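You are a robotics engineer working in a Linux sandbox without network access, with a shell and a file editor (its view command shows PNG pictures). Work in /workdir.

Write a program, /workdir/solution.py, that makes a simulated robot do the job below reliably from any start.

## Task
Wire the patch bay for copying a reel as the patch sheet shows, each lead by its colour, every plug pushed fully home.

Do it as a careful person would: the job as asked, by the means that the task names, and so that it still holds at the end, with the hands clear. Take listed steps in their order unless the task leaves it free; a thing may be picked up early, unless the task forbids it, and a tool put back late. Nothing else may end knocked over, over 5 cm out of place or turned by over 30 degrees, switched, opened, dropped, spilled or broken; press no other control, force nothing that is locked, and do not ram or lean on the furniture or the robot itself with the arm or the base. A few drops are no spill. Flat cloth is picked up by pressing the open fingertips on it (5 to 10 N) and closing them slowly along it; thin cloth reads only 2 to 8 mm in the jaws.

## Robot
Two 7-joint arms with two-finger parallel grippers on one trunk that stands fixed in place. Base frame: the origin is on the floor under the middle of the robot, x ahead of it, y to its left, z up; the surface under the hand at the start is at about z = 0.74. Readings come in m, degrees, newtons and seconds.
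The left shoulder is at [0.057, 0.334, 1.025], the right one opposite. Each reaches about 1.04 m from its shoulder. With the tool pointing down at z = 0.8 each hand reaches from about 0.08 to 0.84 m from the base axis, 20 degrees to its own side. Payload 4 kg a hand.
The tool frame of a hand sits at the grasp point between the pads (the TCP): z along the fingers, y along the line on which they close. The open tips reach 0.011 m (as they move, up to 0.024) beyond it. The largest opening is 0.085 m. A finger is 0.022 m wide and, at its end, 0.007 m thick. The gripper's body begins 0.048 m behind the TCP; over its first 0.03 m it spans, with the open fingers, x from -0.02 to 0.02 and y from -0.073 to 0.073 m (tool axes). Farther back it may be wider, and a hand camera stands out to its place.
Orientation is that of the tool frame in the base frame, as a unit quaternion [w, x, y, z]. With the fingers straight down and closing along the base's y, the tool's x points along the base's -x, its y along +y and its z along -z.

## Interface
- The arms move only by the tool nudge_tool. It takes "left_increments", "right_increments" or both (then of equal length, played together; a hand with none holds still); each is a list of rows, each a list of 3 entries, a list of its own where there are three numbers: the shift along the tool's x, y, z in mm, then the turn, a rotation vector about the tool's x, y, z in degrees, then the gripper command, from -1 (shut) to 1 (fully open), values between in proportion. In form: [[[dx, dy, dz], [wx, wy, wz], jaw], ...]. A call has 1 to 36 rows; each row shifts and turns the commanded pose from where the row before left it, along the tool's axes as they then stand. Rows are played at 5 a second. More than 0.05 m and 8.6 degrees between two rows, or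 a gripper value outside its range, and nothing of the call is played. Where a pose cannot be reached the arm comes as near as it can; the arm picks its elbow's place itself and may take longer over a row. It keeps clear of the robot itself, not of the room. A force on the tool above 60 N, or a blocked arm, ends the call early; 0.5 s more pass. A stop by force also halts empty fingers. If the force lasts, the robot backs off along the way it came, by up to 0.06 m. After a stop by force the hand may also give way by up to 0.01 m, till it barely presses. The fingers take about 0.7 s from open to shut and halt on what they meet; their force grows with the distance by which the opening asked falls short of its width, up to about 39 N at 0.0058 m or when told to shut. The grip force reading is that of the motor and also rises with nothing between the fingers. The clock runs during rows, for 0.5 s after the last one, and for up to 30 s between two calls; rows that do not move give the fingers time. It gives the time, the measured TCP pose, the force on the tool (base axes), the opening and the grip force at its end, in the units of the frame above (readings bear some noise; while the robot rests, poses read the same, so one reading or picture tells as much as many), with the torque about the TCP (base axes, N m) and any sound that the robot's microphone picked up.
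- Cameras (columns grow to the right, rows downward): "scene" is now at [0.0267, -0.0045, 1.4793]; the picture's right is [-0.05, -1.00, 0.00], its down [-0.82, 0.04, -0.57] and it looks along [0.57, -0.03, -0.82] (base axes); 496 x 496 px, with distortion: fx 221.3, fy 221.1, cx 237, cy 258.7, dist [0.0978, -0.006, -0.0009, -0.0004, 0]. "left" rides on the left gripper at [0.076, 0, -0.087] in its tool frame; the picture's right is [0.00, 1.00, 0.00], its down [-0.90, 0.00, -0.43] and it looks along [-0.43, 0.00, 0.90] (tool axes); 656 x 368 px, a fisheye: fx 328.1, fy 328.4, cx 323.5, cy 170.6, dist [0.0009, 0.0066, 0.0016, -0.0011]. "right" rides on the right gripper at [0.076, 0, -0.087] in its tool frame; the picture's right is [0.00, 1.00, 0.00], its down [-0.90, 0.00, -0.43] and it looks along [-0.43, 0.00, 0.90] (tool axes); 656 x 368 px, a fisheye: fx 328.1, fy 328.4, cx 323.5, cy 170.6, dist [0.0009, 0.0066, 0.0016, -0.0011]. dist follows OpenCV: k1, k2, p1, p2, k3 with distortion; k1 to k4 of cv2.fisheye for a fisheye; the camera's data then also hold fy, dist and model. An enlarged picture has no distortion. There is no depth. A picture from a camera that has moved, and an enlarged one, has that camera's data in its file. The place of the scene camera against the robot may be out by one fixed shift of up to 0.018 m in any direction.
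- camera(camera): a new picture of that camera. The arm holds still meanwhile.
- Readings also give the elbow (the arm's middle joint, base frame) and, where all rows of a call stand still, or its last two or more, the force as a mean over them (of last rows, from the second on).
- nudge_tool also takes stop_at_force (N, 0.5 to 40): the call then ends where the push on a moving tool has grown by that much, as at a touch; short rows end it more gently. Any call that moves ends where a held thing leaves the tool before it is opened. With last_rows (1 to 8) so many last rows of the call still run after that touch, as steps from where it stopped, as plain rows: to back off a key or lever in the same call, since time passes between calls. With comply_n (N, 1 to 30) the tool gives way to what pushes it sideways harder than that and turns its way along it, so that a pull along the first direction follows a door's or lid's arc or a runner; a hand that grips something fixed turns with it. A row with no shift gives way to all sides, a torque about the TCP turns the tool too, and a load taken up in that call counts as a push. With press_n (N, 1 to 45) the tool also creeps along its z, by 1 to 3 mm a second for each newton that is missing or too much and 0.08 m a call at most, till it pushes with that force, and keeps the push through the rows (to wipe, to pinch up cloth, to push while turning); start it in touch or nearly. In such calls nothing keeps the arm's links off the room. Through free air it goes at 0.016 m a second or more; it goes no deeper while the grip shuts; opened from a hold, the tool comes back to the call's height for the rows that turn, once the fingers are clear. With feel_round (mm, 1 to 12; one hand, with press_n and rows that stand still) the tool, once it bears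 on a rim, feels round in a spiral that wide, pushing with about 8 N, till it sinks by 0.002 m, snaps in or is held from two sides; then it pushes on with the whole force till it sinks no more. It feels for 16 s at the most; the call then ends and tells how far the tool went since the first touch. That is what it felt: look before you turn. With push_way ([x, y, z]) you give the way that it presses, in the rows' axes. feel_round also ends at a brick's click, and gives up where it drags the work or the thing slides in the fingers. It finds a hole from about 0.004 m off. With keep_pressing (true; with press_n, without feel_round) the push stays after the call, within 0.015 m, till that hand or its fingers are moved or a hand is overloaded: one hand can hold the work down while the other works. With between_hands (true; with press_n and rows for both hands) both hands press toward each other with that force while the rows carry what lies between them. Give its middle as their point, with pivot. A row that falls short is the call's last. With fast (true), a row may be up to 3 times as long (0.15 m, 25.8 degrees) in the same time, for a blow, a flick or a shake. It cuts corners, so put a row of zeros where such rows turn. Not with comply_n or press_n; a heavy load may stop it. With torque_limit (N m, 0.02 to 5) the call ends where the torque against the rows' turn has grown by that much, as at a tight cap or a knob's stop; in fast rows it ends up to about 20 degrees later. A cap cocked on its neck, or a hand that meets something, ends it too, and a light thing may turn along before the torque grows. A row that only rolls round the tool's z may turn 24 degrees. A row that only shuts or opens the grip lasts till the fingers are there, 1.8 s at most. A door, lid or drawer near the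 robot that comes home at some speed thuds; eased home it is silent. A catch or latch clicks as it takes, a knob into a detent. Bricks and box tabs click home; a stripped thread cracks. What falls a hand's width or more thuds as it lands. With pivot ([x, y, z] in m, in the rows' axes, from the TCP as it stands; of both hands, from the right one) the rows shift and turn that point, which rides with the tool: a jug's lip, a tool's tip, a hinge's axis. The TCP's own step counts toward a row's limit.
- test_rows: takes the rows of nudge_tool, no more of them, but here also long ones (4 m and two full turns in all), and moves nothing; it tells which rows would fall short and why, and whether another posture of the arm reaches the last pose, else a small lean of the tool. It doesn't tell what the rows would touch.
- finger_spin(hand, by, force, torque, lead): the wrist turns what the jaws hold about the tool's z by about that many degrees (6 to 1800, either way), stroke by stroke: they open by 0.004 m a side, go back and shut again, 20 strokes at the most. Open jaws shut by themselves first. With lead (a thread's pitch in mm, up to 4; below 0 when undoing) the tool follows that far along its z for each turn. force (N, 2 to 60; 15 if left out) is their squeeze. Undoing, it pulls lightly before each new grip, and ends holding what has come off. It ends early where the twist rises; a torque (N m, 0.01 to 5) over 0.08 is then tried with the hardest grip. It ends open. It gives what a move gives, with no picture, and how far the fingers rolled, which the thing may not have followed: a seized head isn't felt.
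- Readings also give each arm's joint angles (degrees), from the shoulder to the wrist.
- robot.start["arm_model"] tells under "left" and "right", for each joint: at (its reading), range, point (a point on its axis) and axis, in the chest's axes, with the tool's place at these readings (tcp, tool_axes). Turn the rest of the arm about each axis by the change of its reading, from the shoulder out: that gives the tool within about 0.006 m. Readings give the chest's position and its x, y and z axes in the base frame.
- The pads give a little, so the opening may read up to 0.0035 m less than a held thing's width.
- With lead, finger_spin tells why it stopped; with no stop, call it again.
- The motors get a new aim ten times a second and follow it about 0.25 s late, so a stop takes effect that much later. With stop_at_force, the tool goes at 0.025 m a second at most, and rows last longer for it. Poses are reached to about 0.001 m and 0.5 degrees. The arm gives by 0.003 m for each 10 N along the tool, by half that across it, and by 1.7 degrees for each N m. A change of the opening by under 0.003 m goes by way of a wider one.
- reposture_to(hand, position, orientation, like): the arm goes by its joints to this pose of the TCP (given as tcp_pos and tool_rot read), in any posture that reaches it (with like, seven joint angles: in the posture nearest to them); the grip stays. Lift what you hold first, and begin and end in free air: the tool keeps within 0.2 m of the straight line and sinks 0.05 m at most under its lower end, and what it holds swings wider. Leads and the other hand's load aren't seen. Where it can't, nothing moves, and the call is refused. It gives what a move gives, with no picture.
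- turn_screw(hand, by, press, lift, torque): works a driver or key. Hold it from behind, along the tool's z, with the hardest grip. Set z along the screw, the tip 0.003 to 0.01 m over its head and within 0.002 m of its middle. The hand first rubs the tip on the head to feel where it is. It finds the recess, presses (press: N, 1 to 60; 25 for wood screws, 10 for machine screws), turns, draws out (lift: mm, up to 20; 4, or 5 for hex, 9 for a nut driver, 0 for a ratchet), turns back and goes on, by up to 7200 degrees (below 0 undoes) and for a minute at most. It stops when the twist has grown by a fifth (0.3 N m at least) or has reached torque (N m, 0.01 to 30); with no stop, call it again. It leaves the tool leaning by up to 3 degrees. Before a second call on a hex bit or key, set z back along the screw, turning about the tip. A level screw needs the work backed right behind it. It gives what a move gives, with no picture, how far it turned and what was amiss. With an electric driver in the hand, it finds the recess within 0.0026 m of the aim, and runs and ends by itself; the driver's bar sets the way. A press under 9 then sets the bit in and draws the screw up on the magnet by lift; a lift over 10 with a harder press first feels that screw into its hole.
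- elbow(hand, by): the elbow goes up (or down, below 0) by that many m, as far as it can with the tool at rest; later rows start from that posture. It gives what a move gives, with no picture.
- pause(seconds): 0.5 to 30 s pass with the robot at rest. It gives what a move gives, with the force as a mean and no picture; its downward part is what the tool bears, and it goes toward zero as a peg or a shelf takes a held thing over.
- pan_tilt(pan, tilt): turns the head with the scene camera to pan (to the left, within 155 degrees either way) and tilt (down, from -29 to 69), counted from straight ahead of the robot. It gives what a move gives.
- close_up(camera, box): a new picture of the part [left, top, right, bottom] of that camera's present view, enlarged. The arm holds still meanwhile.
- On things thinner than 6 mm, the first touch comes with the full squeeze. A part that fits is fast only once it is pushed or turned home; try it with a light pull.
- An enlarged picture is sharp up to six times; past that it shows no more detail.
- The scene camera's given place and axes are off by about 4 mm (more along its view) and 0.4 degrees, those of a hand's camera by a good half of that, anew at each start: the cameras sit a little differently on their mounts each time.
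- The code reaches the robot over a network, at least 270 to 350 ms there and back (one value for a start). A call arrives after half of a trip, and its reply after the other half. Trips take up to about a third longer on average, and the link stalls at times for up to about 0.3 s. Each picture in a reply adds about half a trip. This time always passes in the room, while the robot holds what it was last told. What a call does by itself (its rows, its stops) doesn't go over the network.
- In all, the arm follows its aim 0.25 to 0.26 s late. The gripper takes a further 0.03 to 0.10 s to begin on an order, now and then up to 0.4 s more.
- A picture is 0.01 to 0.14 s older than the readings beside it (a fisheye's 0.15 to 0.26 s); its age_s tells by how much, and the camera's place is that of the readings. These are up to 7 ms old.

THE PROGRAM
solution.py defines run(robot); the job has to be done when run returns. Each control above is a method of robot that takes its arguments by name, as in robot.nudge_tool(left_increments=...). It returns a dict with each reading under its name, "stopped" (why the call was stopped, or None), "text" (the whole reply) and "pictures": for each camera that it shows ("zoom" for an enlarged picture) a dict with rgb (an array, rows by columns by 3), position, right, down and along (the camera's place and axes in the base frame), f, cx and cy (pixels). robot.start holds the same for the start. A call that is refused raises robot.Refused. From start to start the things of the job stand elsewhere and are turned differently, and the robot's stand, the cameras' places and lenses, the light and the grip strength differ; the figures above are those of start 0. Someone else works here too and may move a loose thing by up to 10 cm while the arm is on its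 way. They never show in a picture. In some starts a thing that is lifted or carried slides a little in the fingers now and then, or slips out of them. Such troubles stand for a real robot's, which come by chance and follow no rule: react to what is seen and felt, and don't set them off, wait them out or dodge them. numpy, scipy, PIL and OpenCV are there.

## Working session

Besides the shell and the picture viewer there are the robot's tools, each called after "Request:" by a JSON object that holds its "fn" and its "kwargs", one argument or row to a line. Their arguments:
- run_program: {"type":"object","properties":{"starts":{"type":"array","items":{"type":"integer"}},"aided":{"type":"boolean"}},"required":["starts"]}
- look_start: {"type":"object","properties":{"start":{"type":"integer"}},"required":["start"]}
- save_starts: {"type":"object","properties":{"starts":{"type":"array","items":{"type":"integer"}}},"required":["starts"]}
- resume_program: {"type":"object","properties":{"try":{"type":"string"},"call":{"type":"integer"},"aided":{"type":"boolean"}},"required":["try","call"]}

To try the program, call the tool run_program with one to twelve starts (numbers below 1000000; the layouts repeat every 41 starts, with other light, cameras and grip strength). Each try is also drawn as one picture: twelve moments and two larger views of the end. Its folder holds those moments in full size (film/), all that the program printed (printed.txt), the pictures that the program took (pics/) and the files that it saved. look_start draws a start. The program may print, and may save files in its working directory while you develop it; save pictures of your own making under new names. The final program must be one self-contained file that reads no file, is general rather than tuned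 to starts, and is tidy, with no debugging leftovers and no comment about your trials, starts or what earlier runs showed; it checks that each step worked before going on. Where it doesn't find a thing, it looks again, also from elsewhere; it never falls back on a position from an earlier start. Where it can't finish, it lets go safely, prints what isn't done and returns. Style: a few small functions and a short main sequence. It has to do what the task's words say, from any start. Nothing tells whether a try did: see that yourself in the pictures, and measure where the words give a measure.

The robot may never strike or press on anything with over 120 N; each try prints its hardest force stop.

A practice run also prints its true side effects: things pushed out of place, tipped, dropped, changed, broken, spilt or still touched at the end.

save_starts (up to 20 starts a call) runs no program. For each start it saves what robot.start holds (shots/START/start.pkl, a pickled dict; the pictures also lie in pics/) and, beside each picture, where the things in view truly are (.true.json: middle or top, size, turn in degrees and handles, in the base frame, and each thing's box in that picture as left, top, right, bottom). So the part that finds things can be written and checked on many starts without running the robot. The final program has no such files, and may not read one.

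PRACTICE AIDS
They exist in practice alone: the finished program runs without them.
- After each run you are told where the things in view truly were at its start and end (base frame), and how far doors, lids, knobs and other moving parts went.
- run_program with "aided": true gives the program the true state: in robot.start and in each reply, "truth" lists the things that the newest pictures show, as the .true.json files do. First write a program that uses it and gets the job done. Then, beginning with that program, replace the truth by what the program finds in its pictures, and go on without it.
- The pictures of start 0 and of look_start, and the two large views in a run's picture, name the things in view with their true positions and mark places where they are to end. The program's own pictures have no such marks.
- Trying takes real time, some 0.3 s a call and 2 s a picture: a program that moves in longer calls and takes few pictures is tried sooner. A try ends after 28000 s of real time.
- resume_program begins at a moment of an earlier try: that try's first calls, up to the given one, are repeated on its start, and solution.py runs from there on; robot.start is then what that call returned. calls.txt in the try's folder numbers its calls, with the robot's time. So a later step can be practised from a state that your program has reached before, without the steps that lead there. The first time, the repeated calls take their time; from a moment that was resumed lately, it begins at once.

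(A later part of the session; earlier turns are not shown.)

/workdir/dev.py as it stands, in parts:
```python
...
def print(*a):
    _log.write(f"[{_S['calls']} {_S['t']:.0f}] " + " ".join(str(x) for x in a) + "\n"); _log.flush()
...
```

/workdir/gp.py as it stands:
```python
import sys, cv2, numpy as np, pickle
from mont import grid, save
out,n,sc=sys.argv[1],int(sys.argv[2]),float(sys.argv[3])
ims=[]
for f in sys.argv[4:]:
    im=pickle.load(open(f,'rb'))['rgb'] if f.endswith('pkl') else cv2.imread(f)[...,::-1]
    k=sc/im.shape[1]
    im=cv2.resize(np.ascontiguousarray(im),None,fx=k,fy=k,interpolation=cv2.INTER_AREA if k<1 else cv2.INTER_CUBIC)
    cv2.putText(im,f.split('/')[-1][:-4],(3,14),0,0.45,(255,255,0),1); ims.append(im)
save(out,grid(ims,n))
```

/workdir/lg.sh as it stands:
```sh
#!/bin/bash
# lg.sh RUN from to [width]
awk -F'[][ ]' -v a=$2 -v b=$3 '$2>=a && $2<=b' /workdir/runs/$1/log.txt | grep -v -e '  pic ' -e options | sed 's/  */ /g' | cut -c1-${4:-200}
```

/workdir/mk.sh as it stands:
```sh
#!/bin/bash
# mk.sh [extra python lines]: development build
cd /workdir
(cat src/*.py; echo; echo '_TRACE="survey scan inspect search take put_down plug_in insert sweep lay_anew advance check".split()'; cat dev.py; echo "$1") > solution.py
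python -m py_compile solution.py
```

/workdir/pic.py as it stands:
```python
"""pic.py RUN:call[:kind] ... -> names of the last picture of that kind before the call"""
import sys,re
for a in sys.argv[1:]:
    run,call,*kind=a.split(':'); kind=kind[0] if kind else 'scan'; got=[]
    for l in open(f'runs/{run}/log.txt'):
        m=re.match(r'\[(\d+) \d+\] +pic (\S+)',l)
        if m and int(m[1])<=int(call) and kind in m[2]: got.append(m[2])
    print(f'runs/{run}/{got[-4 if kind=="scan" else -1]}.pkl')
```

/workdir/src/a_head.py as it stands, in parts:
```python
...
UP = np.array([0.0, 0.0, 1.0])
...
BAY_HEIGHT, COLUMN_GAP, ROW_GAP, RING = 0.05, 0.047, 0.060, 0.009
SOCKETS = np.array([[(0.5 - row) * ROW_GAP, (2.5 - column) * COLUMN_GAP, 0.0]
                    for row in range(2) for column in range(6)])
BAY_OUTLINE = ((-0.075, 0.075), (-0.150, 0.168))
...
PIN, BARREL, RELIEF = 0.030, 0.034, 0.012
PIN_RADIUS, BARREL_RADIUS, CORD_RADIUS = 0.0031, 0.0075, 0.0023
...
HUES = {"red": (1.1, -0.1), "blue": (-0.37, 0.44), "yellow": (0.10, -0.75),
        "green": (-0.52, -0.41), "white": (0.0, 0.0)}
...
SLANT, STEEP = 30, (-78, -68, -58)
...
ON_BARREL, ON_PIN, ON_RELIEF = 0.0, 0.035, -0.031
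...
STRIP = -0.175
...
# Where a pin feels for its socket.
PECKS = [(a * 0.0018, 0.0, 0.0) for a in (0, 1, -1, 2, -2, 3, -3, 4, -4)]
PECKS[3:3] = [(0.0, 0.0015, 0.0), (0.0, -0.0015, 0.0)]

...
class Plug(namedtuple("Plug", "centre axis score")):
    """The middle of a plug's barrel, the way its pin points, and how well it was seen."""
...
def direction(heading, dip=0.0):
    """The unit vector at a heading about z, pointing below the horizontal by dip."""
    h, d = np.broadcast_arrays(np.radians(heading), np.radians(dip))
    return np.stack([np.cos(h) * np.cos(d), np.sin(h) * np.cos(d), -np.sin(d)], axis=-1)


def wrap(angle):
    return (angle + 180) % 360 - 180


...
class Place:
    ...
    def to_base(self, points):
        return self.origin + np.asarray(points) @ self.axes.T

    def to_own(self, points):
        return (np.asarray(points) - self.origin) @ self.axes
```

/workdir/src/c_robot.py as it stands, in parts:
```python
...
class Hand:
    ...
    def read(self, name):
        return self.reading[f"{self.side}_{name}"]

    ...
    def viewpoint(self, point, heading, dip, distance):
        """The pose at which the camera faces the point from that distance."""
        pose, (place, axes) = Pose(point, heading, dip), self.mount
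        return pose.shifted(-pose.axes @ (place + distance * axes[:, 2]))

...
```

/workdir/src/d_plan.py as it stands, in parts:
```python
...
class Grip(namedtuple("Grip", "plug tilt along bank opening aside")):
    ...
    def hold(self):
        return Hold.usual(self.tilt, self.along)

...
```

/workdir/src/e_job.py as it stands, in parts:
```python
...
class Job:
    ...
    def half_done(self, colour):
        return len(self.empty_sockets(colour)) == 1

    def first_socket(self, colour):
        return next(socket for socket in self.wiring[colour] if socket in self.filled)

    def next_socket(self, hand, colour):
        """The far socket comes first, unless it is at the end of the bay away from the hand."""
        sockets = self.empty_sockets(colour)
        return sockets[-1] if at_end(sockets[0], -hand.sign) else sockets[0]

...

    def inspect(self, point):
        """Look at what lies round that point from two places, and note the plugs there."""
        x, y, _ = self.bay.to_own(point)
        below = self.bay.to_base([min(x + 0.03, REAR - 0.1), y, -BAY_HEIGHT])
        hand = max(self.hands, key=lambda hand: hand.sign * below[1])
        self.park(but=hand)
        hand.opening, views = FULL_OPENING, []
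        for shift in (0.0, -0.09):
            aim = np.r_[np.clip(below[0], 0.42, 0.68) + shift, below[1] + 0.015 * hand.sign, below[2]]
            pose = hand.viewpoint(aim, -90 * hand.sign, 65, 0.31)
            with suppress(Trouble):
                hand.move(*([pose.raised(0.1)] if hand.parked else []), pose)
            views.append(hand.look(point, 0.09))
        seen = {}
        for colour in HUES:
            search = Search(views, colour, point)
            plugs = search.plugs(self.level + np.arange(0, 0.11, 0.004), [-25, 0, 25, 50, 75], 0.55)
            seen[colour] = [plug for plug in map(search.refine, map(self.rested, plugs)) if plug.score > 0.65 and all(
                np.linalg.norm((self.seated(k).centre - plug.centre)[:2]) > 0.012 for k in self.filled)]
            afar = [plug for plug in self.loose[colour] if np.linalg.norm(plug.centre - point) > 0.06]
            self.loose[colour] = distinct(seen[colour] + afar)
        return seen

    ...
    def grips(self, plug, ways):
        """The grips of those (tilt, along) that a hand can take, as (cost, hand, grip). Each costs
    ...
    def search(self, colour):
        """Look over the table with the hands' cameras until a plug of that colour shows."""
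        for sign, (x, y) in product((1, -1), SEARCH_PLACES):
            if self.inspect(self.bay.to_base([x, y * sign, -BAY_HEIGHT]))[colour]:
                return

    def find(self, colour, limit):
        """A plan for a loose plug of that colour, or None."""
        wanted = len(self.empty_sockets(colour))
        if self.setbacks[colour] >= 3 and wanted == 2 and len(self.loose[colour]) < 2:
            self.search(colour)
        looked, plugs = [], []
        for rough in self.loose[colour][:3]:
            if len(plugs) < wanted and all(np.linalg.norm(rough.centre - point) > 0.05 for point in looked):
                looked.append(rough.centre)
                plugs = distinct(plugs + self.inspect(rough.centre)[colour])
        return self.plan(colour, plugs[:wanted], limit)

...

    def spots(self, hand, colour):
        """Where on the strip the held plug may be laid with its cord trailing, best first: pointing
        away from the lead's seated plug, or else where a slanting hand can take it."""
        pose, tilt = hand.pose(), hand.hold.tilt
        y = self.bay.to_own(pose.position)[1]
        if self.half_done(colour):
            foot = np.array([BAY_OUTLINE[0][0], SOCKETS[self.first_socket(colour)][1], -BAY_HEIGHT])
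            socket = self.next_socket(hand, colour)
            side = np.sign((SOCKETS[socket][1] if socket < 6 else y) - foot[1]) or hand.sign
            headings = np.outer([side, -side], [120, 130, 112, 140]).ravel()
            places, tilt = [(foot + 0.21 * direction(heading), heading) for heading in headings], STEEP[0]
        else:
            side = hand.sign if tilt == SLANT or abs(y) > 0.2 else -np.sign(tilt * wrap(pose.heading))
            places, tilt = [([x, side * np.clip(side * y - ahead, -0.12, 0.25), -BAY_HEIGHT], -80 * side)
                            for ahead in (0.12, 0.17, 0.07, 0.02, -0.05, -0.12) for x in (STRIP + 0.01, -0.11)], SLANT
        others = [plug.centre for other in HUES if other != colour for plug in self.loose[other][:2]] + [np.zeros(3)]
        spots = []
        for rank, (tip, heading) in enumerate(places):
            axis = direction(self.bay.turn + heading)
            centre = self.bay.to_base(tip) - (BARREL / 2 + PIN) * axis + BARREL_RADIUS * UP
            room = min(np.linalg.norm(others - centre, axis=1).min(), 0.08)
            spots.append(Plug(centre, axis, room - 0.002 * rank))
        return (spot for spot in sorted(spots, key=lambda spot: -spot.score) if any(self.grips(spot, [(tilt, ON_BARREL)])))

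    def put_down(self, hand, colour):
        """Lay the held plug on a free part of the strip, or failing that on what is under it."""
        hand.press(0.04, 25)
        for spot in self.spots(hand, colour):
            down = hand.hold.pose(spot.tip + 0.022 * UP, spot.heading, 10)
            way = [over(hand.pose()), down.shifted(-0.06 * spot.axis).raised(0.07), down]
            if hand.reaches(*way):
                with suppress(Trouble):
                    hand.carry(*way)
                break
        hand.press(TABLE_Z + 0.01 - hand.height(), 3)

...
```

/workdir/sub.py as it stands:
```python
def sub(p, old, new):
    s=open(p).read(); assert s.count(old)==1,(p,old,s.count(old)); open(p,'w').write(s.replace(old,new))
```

```bash
cd /workdir && sed -i 's/if plug.score > 0.65 and all(/if plug.score > 0.72 and all(/' src/e_job.py && for a in "029_start31 123 275" "029_start6 46 70" "029_start6 200 320"; do set -- $a; echo == $1; awk -F'[][ ]' -v a=$2 -v b=$3 '$2>=a && $2<=b' runs/$1/log.txt | grep -E 'options|> take|test:|grip .* 0.026|REFUSED' | sed 's/  */ /g' | cut -c1-190; done
```

```text
== 029_start31
[127 250] options ['6.4 l t80 a0.0 b0 None', '6.5 r t80 a0.0 b0 None', '6.6 l t80 a0.035 b0 None', '6.7 r t80 a0.035 b0 None', '6.8 l t80 a-0.031 b0 None', '6.9 r t80 a-0.031 b0 None', '7.0 
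[128 250] > take [left, G(P([0.4187 0.0916 0.7475] h-63 d-0 s0.99 e[1, 0, 1]) open 0.022 tilt 80 along 0.0 bank 0), yellow]
[140 288] grip left 0.026 0.0264 0.0 ([0.3814 0.0248 0.7693] h-80 d90) [0.1, 0.8, 0.2] [0.317, 0.2011, 1.3289] [ 28 44 -24 106 28 36 12]
[155 318] options ['6.4 l t80 a0.0 b0 None', '6.4 r t80 a0.0 b0 None', '6.6 l t80 a0.035 b0 None', '6.6 r t80 a0.035 b0 None', '6.8 l t80 a-0.031 b0 None', '6.8 l t80 a-0.031 b0 None', '6.8 
[156 318] > take [left, G(P([0.3819 0.0236 0.7475] h-69 d-0 s0.99 e[0, -1, 1]) open 0.022 tilt 80 along 0.0 bank 0), yellow]
[168 356] grip left 0.026 0.0265 0.1 ([ 0.3815 -0.0437 0.7693] h-80 d90) [-0.4, -0.2, 0.4] [0.3157, 0.1604, 1.3096] [ 34 48 -24 96 26 42 9]
[185 392] options ['6.4 r t80 a0.0 b0 None', '6.4 l t80 a0.0 b0 None', '6.5 l t80 a0.0 b0 None', '6.6 r t80 a0.035 b0 None', '6.6 r t80 a0.0 b0 None', '6.7 l t80 a0.035 b0 None', '6.8 r t80 
[188 400] > take [right, G(P([ 0.3805 -0.0454 0.7475] h-57 d-0 s0.99 e[0, -1, 1]) open 0.022 tilt 80 along 0.0 bank 0), yellow]
[200 438] grip right 0.026 0.0265 0.0 ([ 0.3822 -0.0649 0.7682] h-80 d90) [0.1, -1.0, -0.3] [0.108, 0.0854, 1.0797] [-98 -82 -86 110 -80 91 -52]
[217 480] options ['6.4 r t80 a0.0 b0 None', '6.4 l t80 a0.0 b0 None', '6.5 l t80 a0.0 b0 None', '6.6 r t80 a0.035 b0 None', '6.6 r t80 a0.0 b0 None', '6.7 l t80 a0.035 b0 None', '6.8 r t80 
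[220 488] > take [right, G(P([ 0.3799 -0.0656 0.7475] h-55 d-0 s0.98 e[0, -1, 1]) open 0.022 tilt 80 along 0.0 bank 0), yellow]
[232 526] grip right 0.026 0.0261 0.0 ([ 0.3818 -0.0647 0.7678] h-80 d90) [0.2, -0.1, 0.5] [0.1053, 0.0843, 1.0861] [-98 -81 -87 110 -80 90 -52]
[249 567] options ['6.4 l t80 a0.0 b0 None', '6.5 r t80 a0.035 b0 None', '6.6 r t80 a0.0 b0 None', '6.7 l t80 a0.035 b0 None', '6.7 r t80 a-0.031 b0 None', '6.8 l t80 a-0.031 b0 None', '6.9 
[250 567] > take [left, G(P([0.4381 0.0773 0.7475] h-25 d-0 s0.98 e[1, -1, 1]) open 0.022 tilt 80 along 0.0 bank 0), yellow]
[260 604] grip left 0.026 0.0262 0.0 ([0.3816 0.0075 0.7712] h-80 d90) [1.3, 0.5, 1.5] [0.316, 0.1884, 1.3281] [ 30 44 -22 104 25 37 13]
[271 628] options ['2.4 l t30 a0.0 b-7 3', '6.6 r t80 a0.035 b0 None', '6.6 l t80 a0.035 b0 None', '6.8 r t80 a-0.031 b0 None', '6.8 l t80 a-0.031 b0 None', '6.8 l t80 a-0.031 b0 None', '6.8
[272 628] > take [left, G(P([0.3845 0.0031 0.7475] h-79 d-0 s0.99 e[0, -1, 0]) open 0.02 tilt 30 along 0.0 bank -7), yellow]
== 029_start6
[50 89] options ['6.4 r t80 a0.0 b0 None', '6.4 r t80 a0.0 b0 None', '6.5 l t80 a0.0 b0 None', '6.5 l t80 a0.0 b0 None', '6.6 r t80 a0.035 b0 None', '6.6 r t80 a0.035 b0 None', '6.7 l t80 a0
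[51 89] > take [right, G(P([ 0.3626 -0.054 0.7475] h54 d-0 s0.98 e[2, -1, 0]) open 0.022 tilt 80 along 0.0 bank 0), blue]
[61 124] grip right 0.026 0.0253 0.1 ([0.3818 0.0129 0.7697] h80 d90) [-0.3, 0.0, -0.6] [0.3091, -0.1703, 1.3201] [ 34 45 -20 101 23 38 14]
== 029_start6
[204 456] options ['6.4 l t80 a0.0 b0 None', '6.4 r t80 a0.0 b0 None', '6.6 l t80 a0.035 b0 None', '6.6 r t80 a0.035 b0 None', '6.8 l t80 a-0.031 b0 None', '6.8 r t80 a-0.031 b0 None', '6.9 
[205 456] > take [left, G(P([0.3838 0.0144 0.7475] h73 d-0 s0.98 e[1, 0, -1]) open 0.022 tilt 80 along 0.0 bank 0), blue]
[216 496] grip left 0.026 0.0263 0.1 ([0.3815 0.081 0.7689] h80 d90) [0.2, 0.1, 0.0] [0.2391, 0.1382, 1.3525] [ 48 38 15 114 -18 29 -101]
[233 541] options ['6.3 l t80 a0.0 b0 None', '6.5 r t80 a0.0 b0 None', '6.5 l t80 a0.035 b0 None', '6.7 r t80 a0.035 b0 None', '6.7 l t80 a-0.031 b0 None', '6.9 r t80 a0.0 b0 None', '6.9 r t
[236 550] > take [left, G(P([0.3832 0.08 0.7475] h61 d-0 s0.98 e[2, 0, -1]) open 0.022 tilt 80 along 0.0 bank 0), blue]
[248 589] grip left 0.026 0.0263 0.0 ([0.3828 0.0802 0.7703] h80 d90) [0.0, 0.3, 1.0] [0.1207, -0.0836, 1.0654] [-99 -83 -84 112 -81 93 -48]
[265 630] options ['6.5 l t80 a0.035 b0 None', '6.7 r t80 a0.035 b0 None', '6.7 l t80 a-0.031 b0 None', '6.8 r t80 a0.0 b0 None', '6.9 l t80 a0.0 b0 None', '6.9 r t80 a-0.031 b0 None', '6.9 
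[268 639] > take [left, G(P([0.3854 0.0795 0.7475] h61 d-0 s0.99 e[1, 0, 0]) open 0.022 tilt 80 along 0.035 bank 0), blue]
[279 677] grip left 0.026 0.026 0.1 ([0.3886 0.1153 0.7646] h80 d90) [0.2, -0.6, 0.0] [0.142, -0.0807, 1.0758] [-103 -82 -86 115 -81 90 -42]
[290 705] options ['6.7 l t80 a-0.031 b0 None', '6.9 r t80 a-0.031 b0 None', '7.3 l t80 a-0.031 b0 None', '7.3 r t80 a-0.031 b0 None', '7.3 l t-80 a-0.031 b0 None', '7.5 r t-80 a-0.031 b0 No
[291 705] > take [left, G(P([0.382 0.0806 0.7475] h66 d-0 s0.98 e[1, 0, 0]) open 0.022 tilt 80 along -0.031 bank 0), blue]
[302 747] grip left 0.026 0.0264 0.0 ([0.3763 0.0506 0.7674] h80 d90) [0.4, -0.2, 0.3] [0.2451, 0.1367, 1.3475] [ 47 39 8 111 -10 30 -111]
[313 777] options ['1.9 r t30 a0.0 b7 2', '6.9 l t80 a-0.031 b0 None', '6.9 r t80 a-0.031 b0 None', '7.5 l t-80 a-0.031 b0 None', '7.5 r t-80 a-0.031 b0 None', '7.9 l t80 a0.035 b-7 None', '
[316 784] > take [right, G(P([0.3849 0.0821 0.7475] h69 d-0 s0.98 e[1, 0, -1]) open 0.022 tilt 30 along 0.0 bank 7), blue]
```

```bash
cd /workdir && python - <<'P'
from sub import sub
s=open('src/e_job.py').read()
old=s[s.index('    def spots(self, hand, colour):'):s.index('    def put_down(')]
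new='''    def spots(self, hand, colour):
        """Where on the strip the held plug may be laid with its cord trailing, best first: pointing away
        from the lead's seated plug, or else where a slanting hand can take it even if it swings a little."""
        pose, tilt = hand.pose(), hand.hold.tilt
        y = self.bay.to_own(pose.position)[1]
        if self.half_done(colour):
            foot = np.array([BAY_OUTLINE[0][0], SOCKETS[self.first_socket(colour)][1], -BAY_HEIGHT])
            socket = self.next_socket(hand, colour)
            side = np.sign((SOCKETS[socket][1] if socket < 6 else y) - foot[1]) or hand.sign
            tilt, swings = STEEP[0], [0]
            places = [(foot + 0.21 * direction(turn * heading), turn * heading)
                      for turn, heading in product((side, -side), (120, 130, 112, 140))]
        else:
            side = hand.sign if tilt == SLANT or abs(y) > 0.2 else -np.sign(tilt * wrap(pose.heading))
            tilt, swings = SLANT, [0, 20 * side]
            places = [([x, side * np.clip(side * y - ahead, -0.12, 0.25), -BAY_HEIGHT], -side * heading) for ahead, x, heading
                      in product((0.12, 0.17, 0.07, 0.02, -0.05, -0.12), (STRIP + 0.01, -0.11), (80, 100))]
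        shunned = [plug.centre for other in HUES if other != colour for plug in self.loose[other][:2]] + self.misses[-3:]
        spots = []
        for rank, (tip, heading) in enumerate(places):
            axis = direction(self.bay.turn + heading)
            centre = self.bay.to_base(tip) - (BARREL / 2 + PIN) * axis + BARREL_RADIUS * UP
            room = min([0.08, *(np.linalg.norm(point - centre) for point in shunned)])
            spots.append(Plug(centre, axis, room - 0.03 * rank / len(places)))
        for spot in sorted(spots, key=lambda spot: -spot.score):
            swung = [spot._replace(axis=direction(spot.heading + swing)) for swing in swings]
            if all(any(self.grips(plug, [(tilt, ON_BARREL)])) for plug in swung):
                yield spot

'''
open('src/e_job.py','w').write(s.replace(old,new))
P
for a in "029_start31 504 646" "029_start35 269 400" "029_start39 328 450"; do set -- $a; awk -F'[][ ]' -v a=$2 -v b=$3 '$2>=a && $2<=b' runs/$1/log.txt | grep -E ' pic .*insert' | awk -v r=$1 '{print "runs/" r "/" $NF ".pkl"}' | head -4 > o_$1.txt;  awk -F'[][ ]' -v a=$2 -v b=$3 '$2>=a && $2<=b' runs/$1/log.txt | grep -E ' pic .*scan' | awk -v r=$1 '{print "runs/" r "/" $NF ".pkl"}' | head -1 >> o_$1.txt; done; python gp.py v/a.png 5 330 $(cat o_029_start31.txt o_029_start35.txt o_029_start39.txt)
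```

```text
(no output)
```

View /workdir/v/a.png

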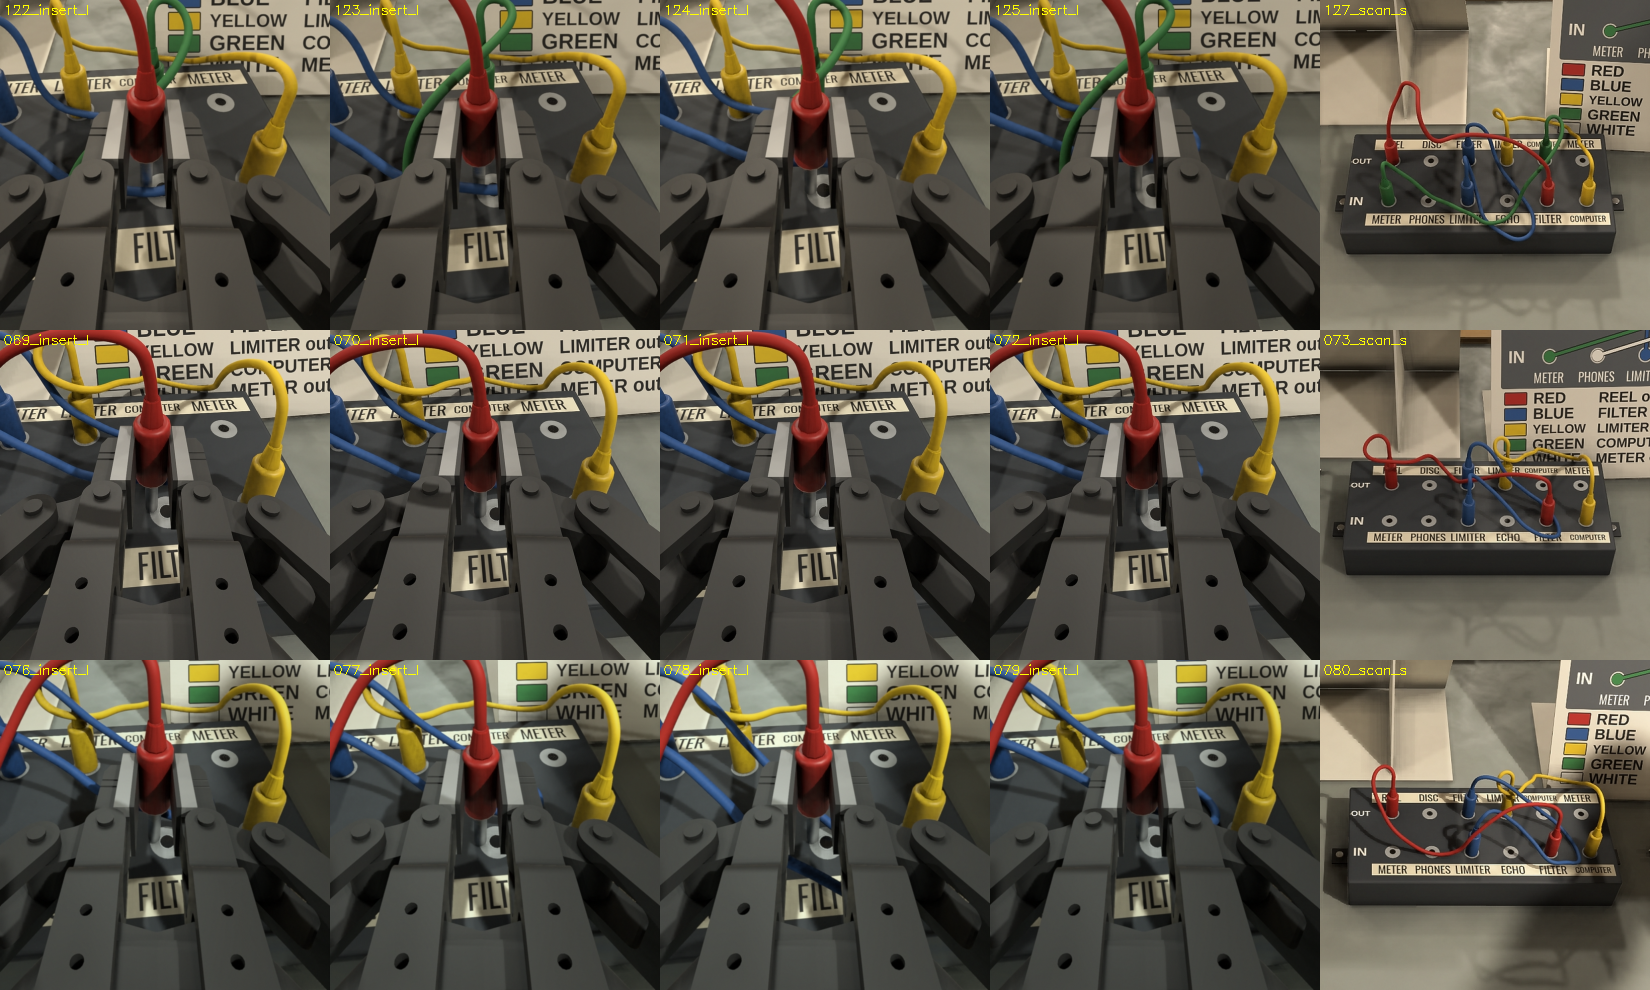

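```bash
cd /workdir && sed -i 's/^SWEEPS = .*/SWEEPS = [(0, 0.012), (35, 0.035), (-35, 0.035), (0, 0.035), (50, 0.012), (-50, 0.012)]/' src/a_head.py; for a in "029_start17 125 195" "029_start17 447 512" "026_start8 95 163" "026_start12 195 251"; do set -- $a; echo == $1; ./lg.sh $1 $2 $3 120 | grep -E 'peck|grip .* 0.0 |rings' | awk '{ if ($3=="peck") printf "%s ", $7; else if ($3=="grip") printf "w%s ", $6; else printf "%s ", $0 }'; echo; done; python gp.py v/a.png 4 410 $(python pic.py 029_start17:190:insert 029_start17:510:insert 026_start8:160:insert 026_start12:250:insert 029_start17:249:insert 029_start34:480:insert 029_start37:260:insert 029_start22:580:insert)
```

```text
== 029_start17
w0.0151 0.8 [142 305] rings [-0.6 -0.3 0. ] -0.3 -0.4 -0.6 -0.9 -1.1 -1.6 -2.2 -2.5 -3.4 -4.4 -6.1 w0.0265 
== 029_start17
w0.0147 -3.1 [464 1006] rings [-0.3 -0.1 0. ] -0.5 -0.6 -1.1 -1.6 -2.4 -2.8 -3.4 -4.5 -5.0 -6.3 
== 026_start8
w0.0149 -2.2 [109 216] rings [ 1.2 -0.5 0. ] -0.0 0.2 0.1 -0.0 -0.2 -0.3 -0.0 0.0 -0.1 -0.0 0.1 
== 026_start12
w0.0147 -1.6 [212 447] rings [-0.1 -0.3 0. ] -0.1 -0.5 -1.0 -1.9 -2.8 -4.2 -5.7 w0.0255 
```

View /workdir/v/a.png

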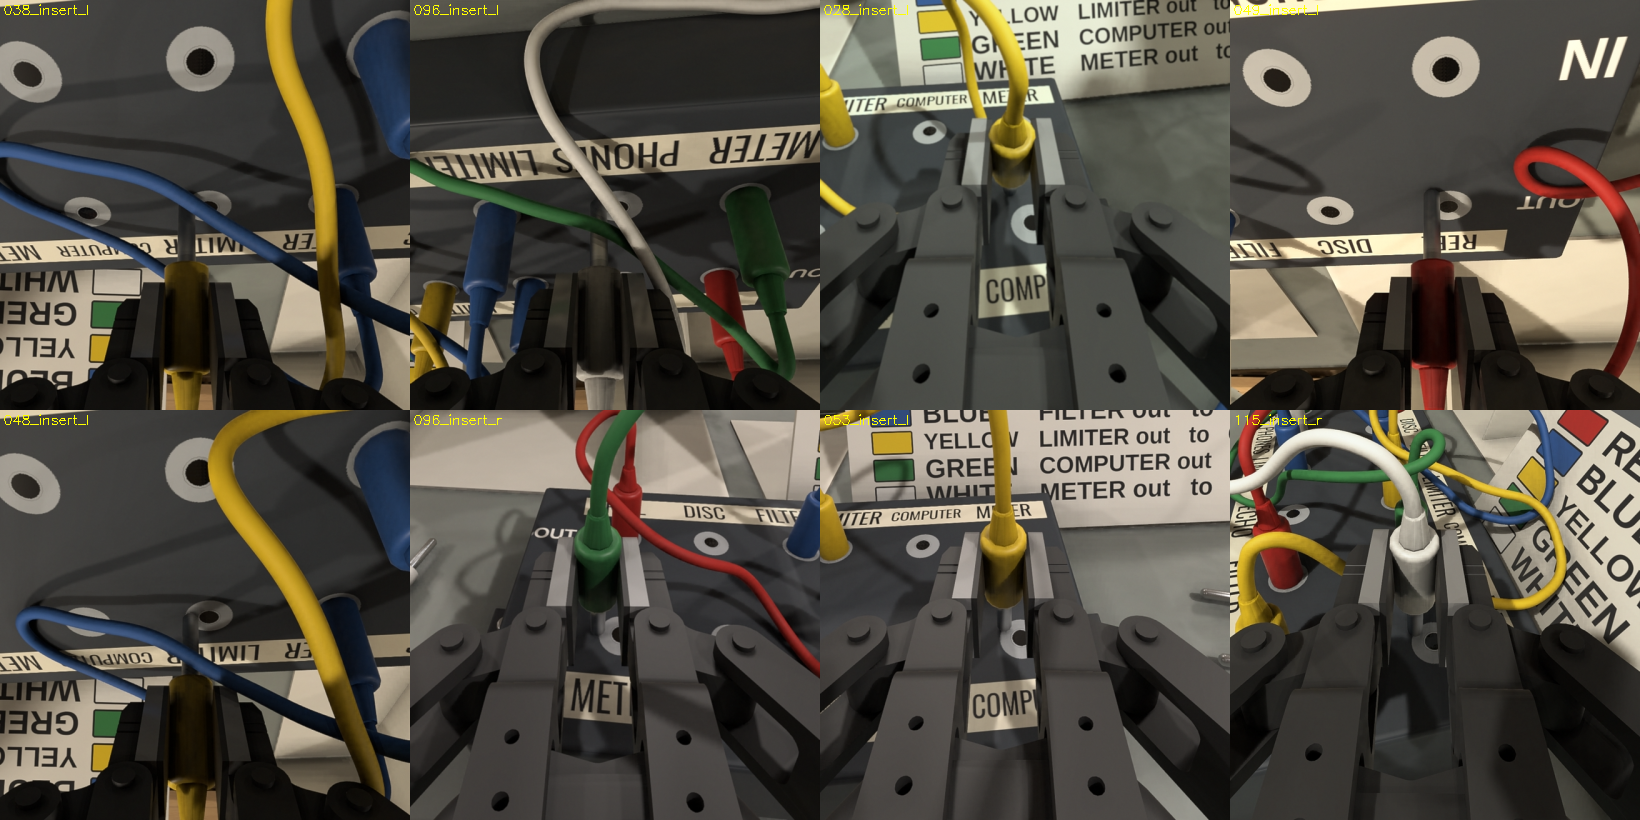

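```bash
cd /workdir && python - <<'P'
import glob,re,collections
C=collections.Counter(); 
for f in sorted(glob.glob('runs/02[469]_*/log.txt')):
    tilt=None
    for l in open(f):
        m=re.search(r'> take .* tilt (\S+)',l)
        if m: tilt='slant' if m[1]=='30' else 'steep'
        if '> lay_anew' in l: tilt='slant'
        if '> insert' in l: first=True
        m=re.search(r'peck \(([^)]*)\) (\S+)',l)
        if m and '0.007,' not in m[1] and float(m[2])<-8:
            C[tilt,first,tuple(round(1000*float(x),1) for x in m[1].split(',')[:2])]+=1; first=False
for k in sorted(C): print(k,C[k])
P
```

```text
('slant', False, (0.0, 0.0)) 20
('slant', False, (1.8, 0.0)) 9
('slant', True, (-7.2, 0.0)) 1
('slant', True, (-3.6, 0.0)) 2
('slant', True, (-1.8, 0.0)) 2
('slant', True, (0.0, 0.0)) 143
('slant', True, (1.8, 0.0)) 7
('steep', False, (-1.8, 0.0)) 2
('steep', False, (0.0, 0.0)) 21
('steep', True, (-7.2, 0.0)) 2
('steep', True, (-5.4, 0.0)) 6
('steep', True, (-3.6, 0.0)) 6
('steep', True, (-1.8, 0.0)) 24
('steep', True, (0.0, 0.0)) 91
('steep', True, (1.8, 0.0)) 7
('steep', True, (3.6, 0.0)) 1
```

```bash
cd /workdir && python - <<'P'
from sub import sub
sub('src/a_head.py','''PECKS = [(a * 0.0018, 0.0, 0.0) for a in (0, 1, -1, 2, -2, 3, -3, 4, -4)]
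PECKS[3:3] = [(0.0, 0.0015, 0.0), (0.0, -0.0015, 0.0)]''','''PECKS = [(a * 0.0018, 0.0, 0.0) for a in (0, -1, 1, -2, -3, -4, 2, 3)] + [(0.0, 0.0015, 0.0), (0.0, -0.0015, 0.0)]''')
sub('src/e_job.py','''    def inspect(self, point):
        """Look at what lies round that point from two places, and note the plugs there."""''','''    def inspect(self, point, attempt=0):
        """Look at what lies round that point from two places, other ones at each attempt, and note the plugs there."""''')
sub('src/e_job.py','hand.viewpoint(aim, -90 * hand.sign, 65, 0.31)','hand.viewpoint(aim, (20 * (attempt % 3) - 90) * hand.sign, 65, 0.31)')
sub('src/e_job.py','self.inspect(rough.centre)[colour]','self.inspect(rough.centre, self.blanks[colour])[colour]')
P
grep -l -i -E 'left the|slip' runs/0*/log.txt runs/0*/printed.txt runs/0*/calls.txt 2>/dev/null | head -20; grep -h -i -E 'left the|slip' runs/0*/log.txt | cut -c1-200 | head; grep -H thud runs/02*/log.txt | cut -c1-120; ls runs/029_start33 | grep -v pkl
```

```text
runs/015_start2/log.txt
runs/016_start0/log.txt
runs/016_start1/log.txt
runs/020_start5/log.txt
runs/023_start25/log.txt
[281 544]   EXTRA nudge_tool {} stopped in row 11 (left hand): the held thing left the tool; the commanded pose is now the measured one
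[145 252]   EXTRA nudge_tool {} stopped in row 10 (right hand): the held thing left the tool; the commanded pose is now the measured one
[266 487]   EXTRA nudge_tool {} stopped in row 14 (left hand): the held thing left the tool; the commanded pose is now the measured one
[881 1090]   EXTRA nudge_tool {} stopped in row 1 (left hand): the held thing left the tool; the commanded pose is now the measured one
[881 1090]   TEXT left joints allow a turn about the tool's z of: [140.0, -340.0] stopped in row 1 (left hand): the held thing left the tool; the commanded pose is now the measured one
[203 448]   EXTRA nudge_tool {'heard': 'thud'} stopped in row 32 (right hand): the held thing left the tool; the commanded pose is now the measured one
[203 448]   TEXT right joints allow a turn about the tool's z of: [120.0, -250.0] heard: thud stops so far: 1 stopped in row 32 (right hand): the held thing left the tool; the commanded pose is now th
runs/020_start22/log.txt:[877 1547]   EXTRA nudge_tool {'heard': 'thud, thud'} None
runs/021_start25/log.txt:[390 789]   EXTRA nudge_tool {'heard': 'thud'} None
runs/021_start38/log.txt:[540 981]   EXTRA reposture_to {'heard': 'thud'} None
runs/021_start38/log.txt:[610 1124]   EXTRA nudge_tool {'heard': 'thud, thud'} None
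runs/021_start38/log.txt:[610 1124]   TEXT left hand out of reach, approached as far as the arm can: row 1 (row 1: joint
runs/023_start25/log.txt:[203 448]   EXTRA nudge_tool {'heard': 'thud'} stopped in row 32 (right hand): the held thing l
runs/023_start25/log.txt:[203 448]   TEXT right joints allow a turn about the tool's z of: [120.0, -250.0] heard: thud s
runs/023_start36/log.txt:[615 1246]   EXTRA nudge_tool {'heard': 'thud'} None
runs/023_start4/log.txt:[606 1309]   EXTRA nudge_tool {'heard': 'thud'} stopped in row 32 (right hand): the force on the
runs/023_start4/log.txt:[606 1309]   TEXT right joints allow a turn about the tool's z of: [300.0, -160.0] heard: thud s
runs/023_start8/log.txt:[647 1334]   EXTRA nudge_tool {'heard': 'thud'} None
runs/024_start1/log.txt:[463 1002]   EXTRA nudge_tool {'heard': 'thud, thud'} None
runs/024_start33/log.txt:[205 374]   EXTRA nudge_tool {'heard': 'thud'} None
runs/024_start36/log.txt:[601 1157]   EXTRA nudge_tool {'heard': 'thud, thud'} None
runs/024_start38/log.txt:[539 1052]   EXTRA nudge_tool {'heard': 'thud, thud'} None
runs/024_start8/log.txt:[340 694]   EXTRA nudge_tool {'heard': 'thud, thud'} None
runs/029_start33/log.txt:[175 367]   EXTRA nudge_tool {'heard': 'thud'} None
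calls.txt
film
film.png
log.txt
pics
printed.txt
solution.py
```

```bash
cd /workdir && sed -i 's/self.blanks\[colour\]/self.setbacks[colour] \/\/ 3/' src/e_job.py && python t14.py 6 31 28 2>&1 | tail -8 | cut -c1-200; ./mk.sh '_S["limit"]=2500'
```

```text
 6 0.555 +0.009 | b r80 r30>2h185 r-80p r-78>8h185 | y l30>3h175 l-80p l-78>11h175 | r l30>0h175 l-78>10h175 | g r30>4h185 r-78>6h185 | w l80p l30>7h175 r-78>5h258
31 0.555 +0.009 | b r30>2h185 r-78>8h185 | y l80 l30>3h175 l-78>11h175 | g r30>4h195 r-78>6h185 | r l30>0h175 l-78>10h175 | w l80 l30>7h175 r-78>5h258
28 0.555 +0.059 | y l30>3h175 l-78>11h175 | b r80 r30>2h175 r-80 r-78>8h185 | r l30>0h175 l-78>10h175 | g r30>4h185 r-78>6h185 | w l30>7h175 r-78>5h258
```

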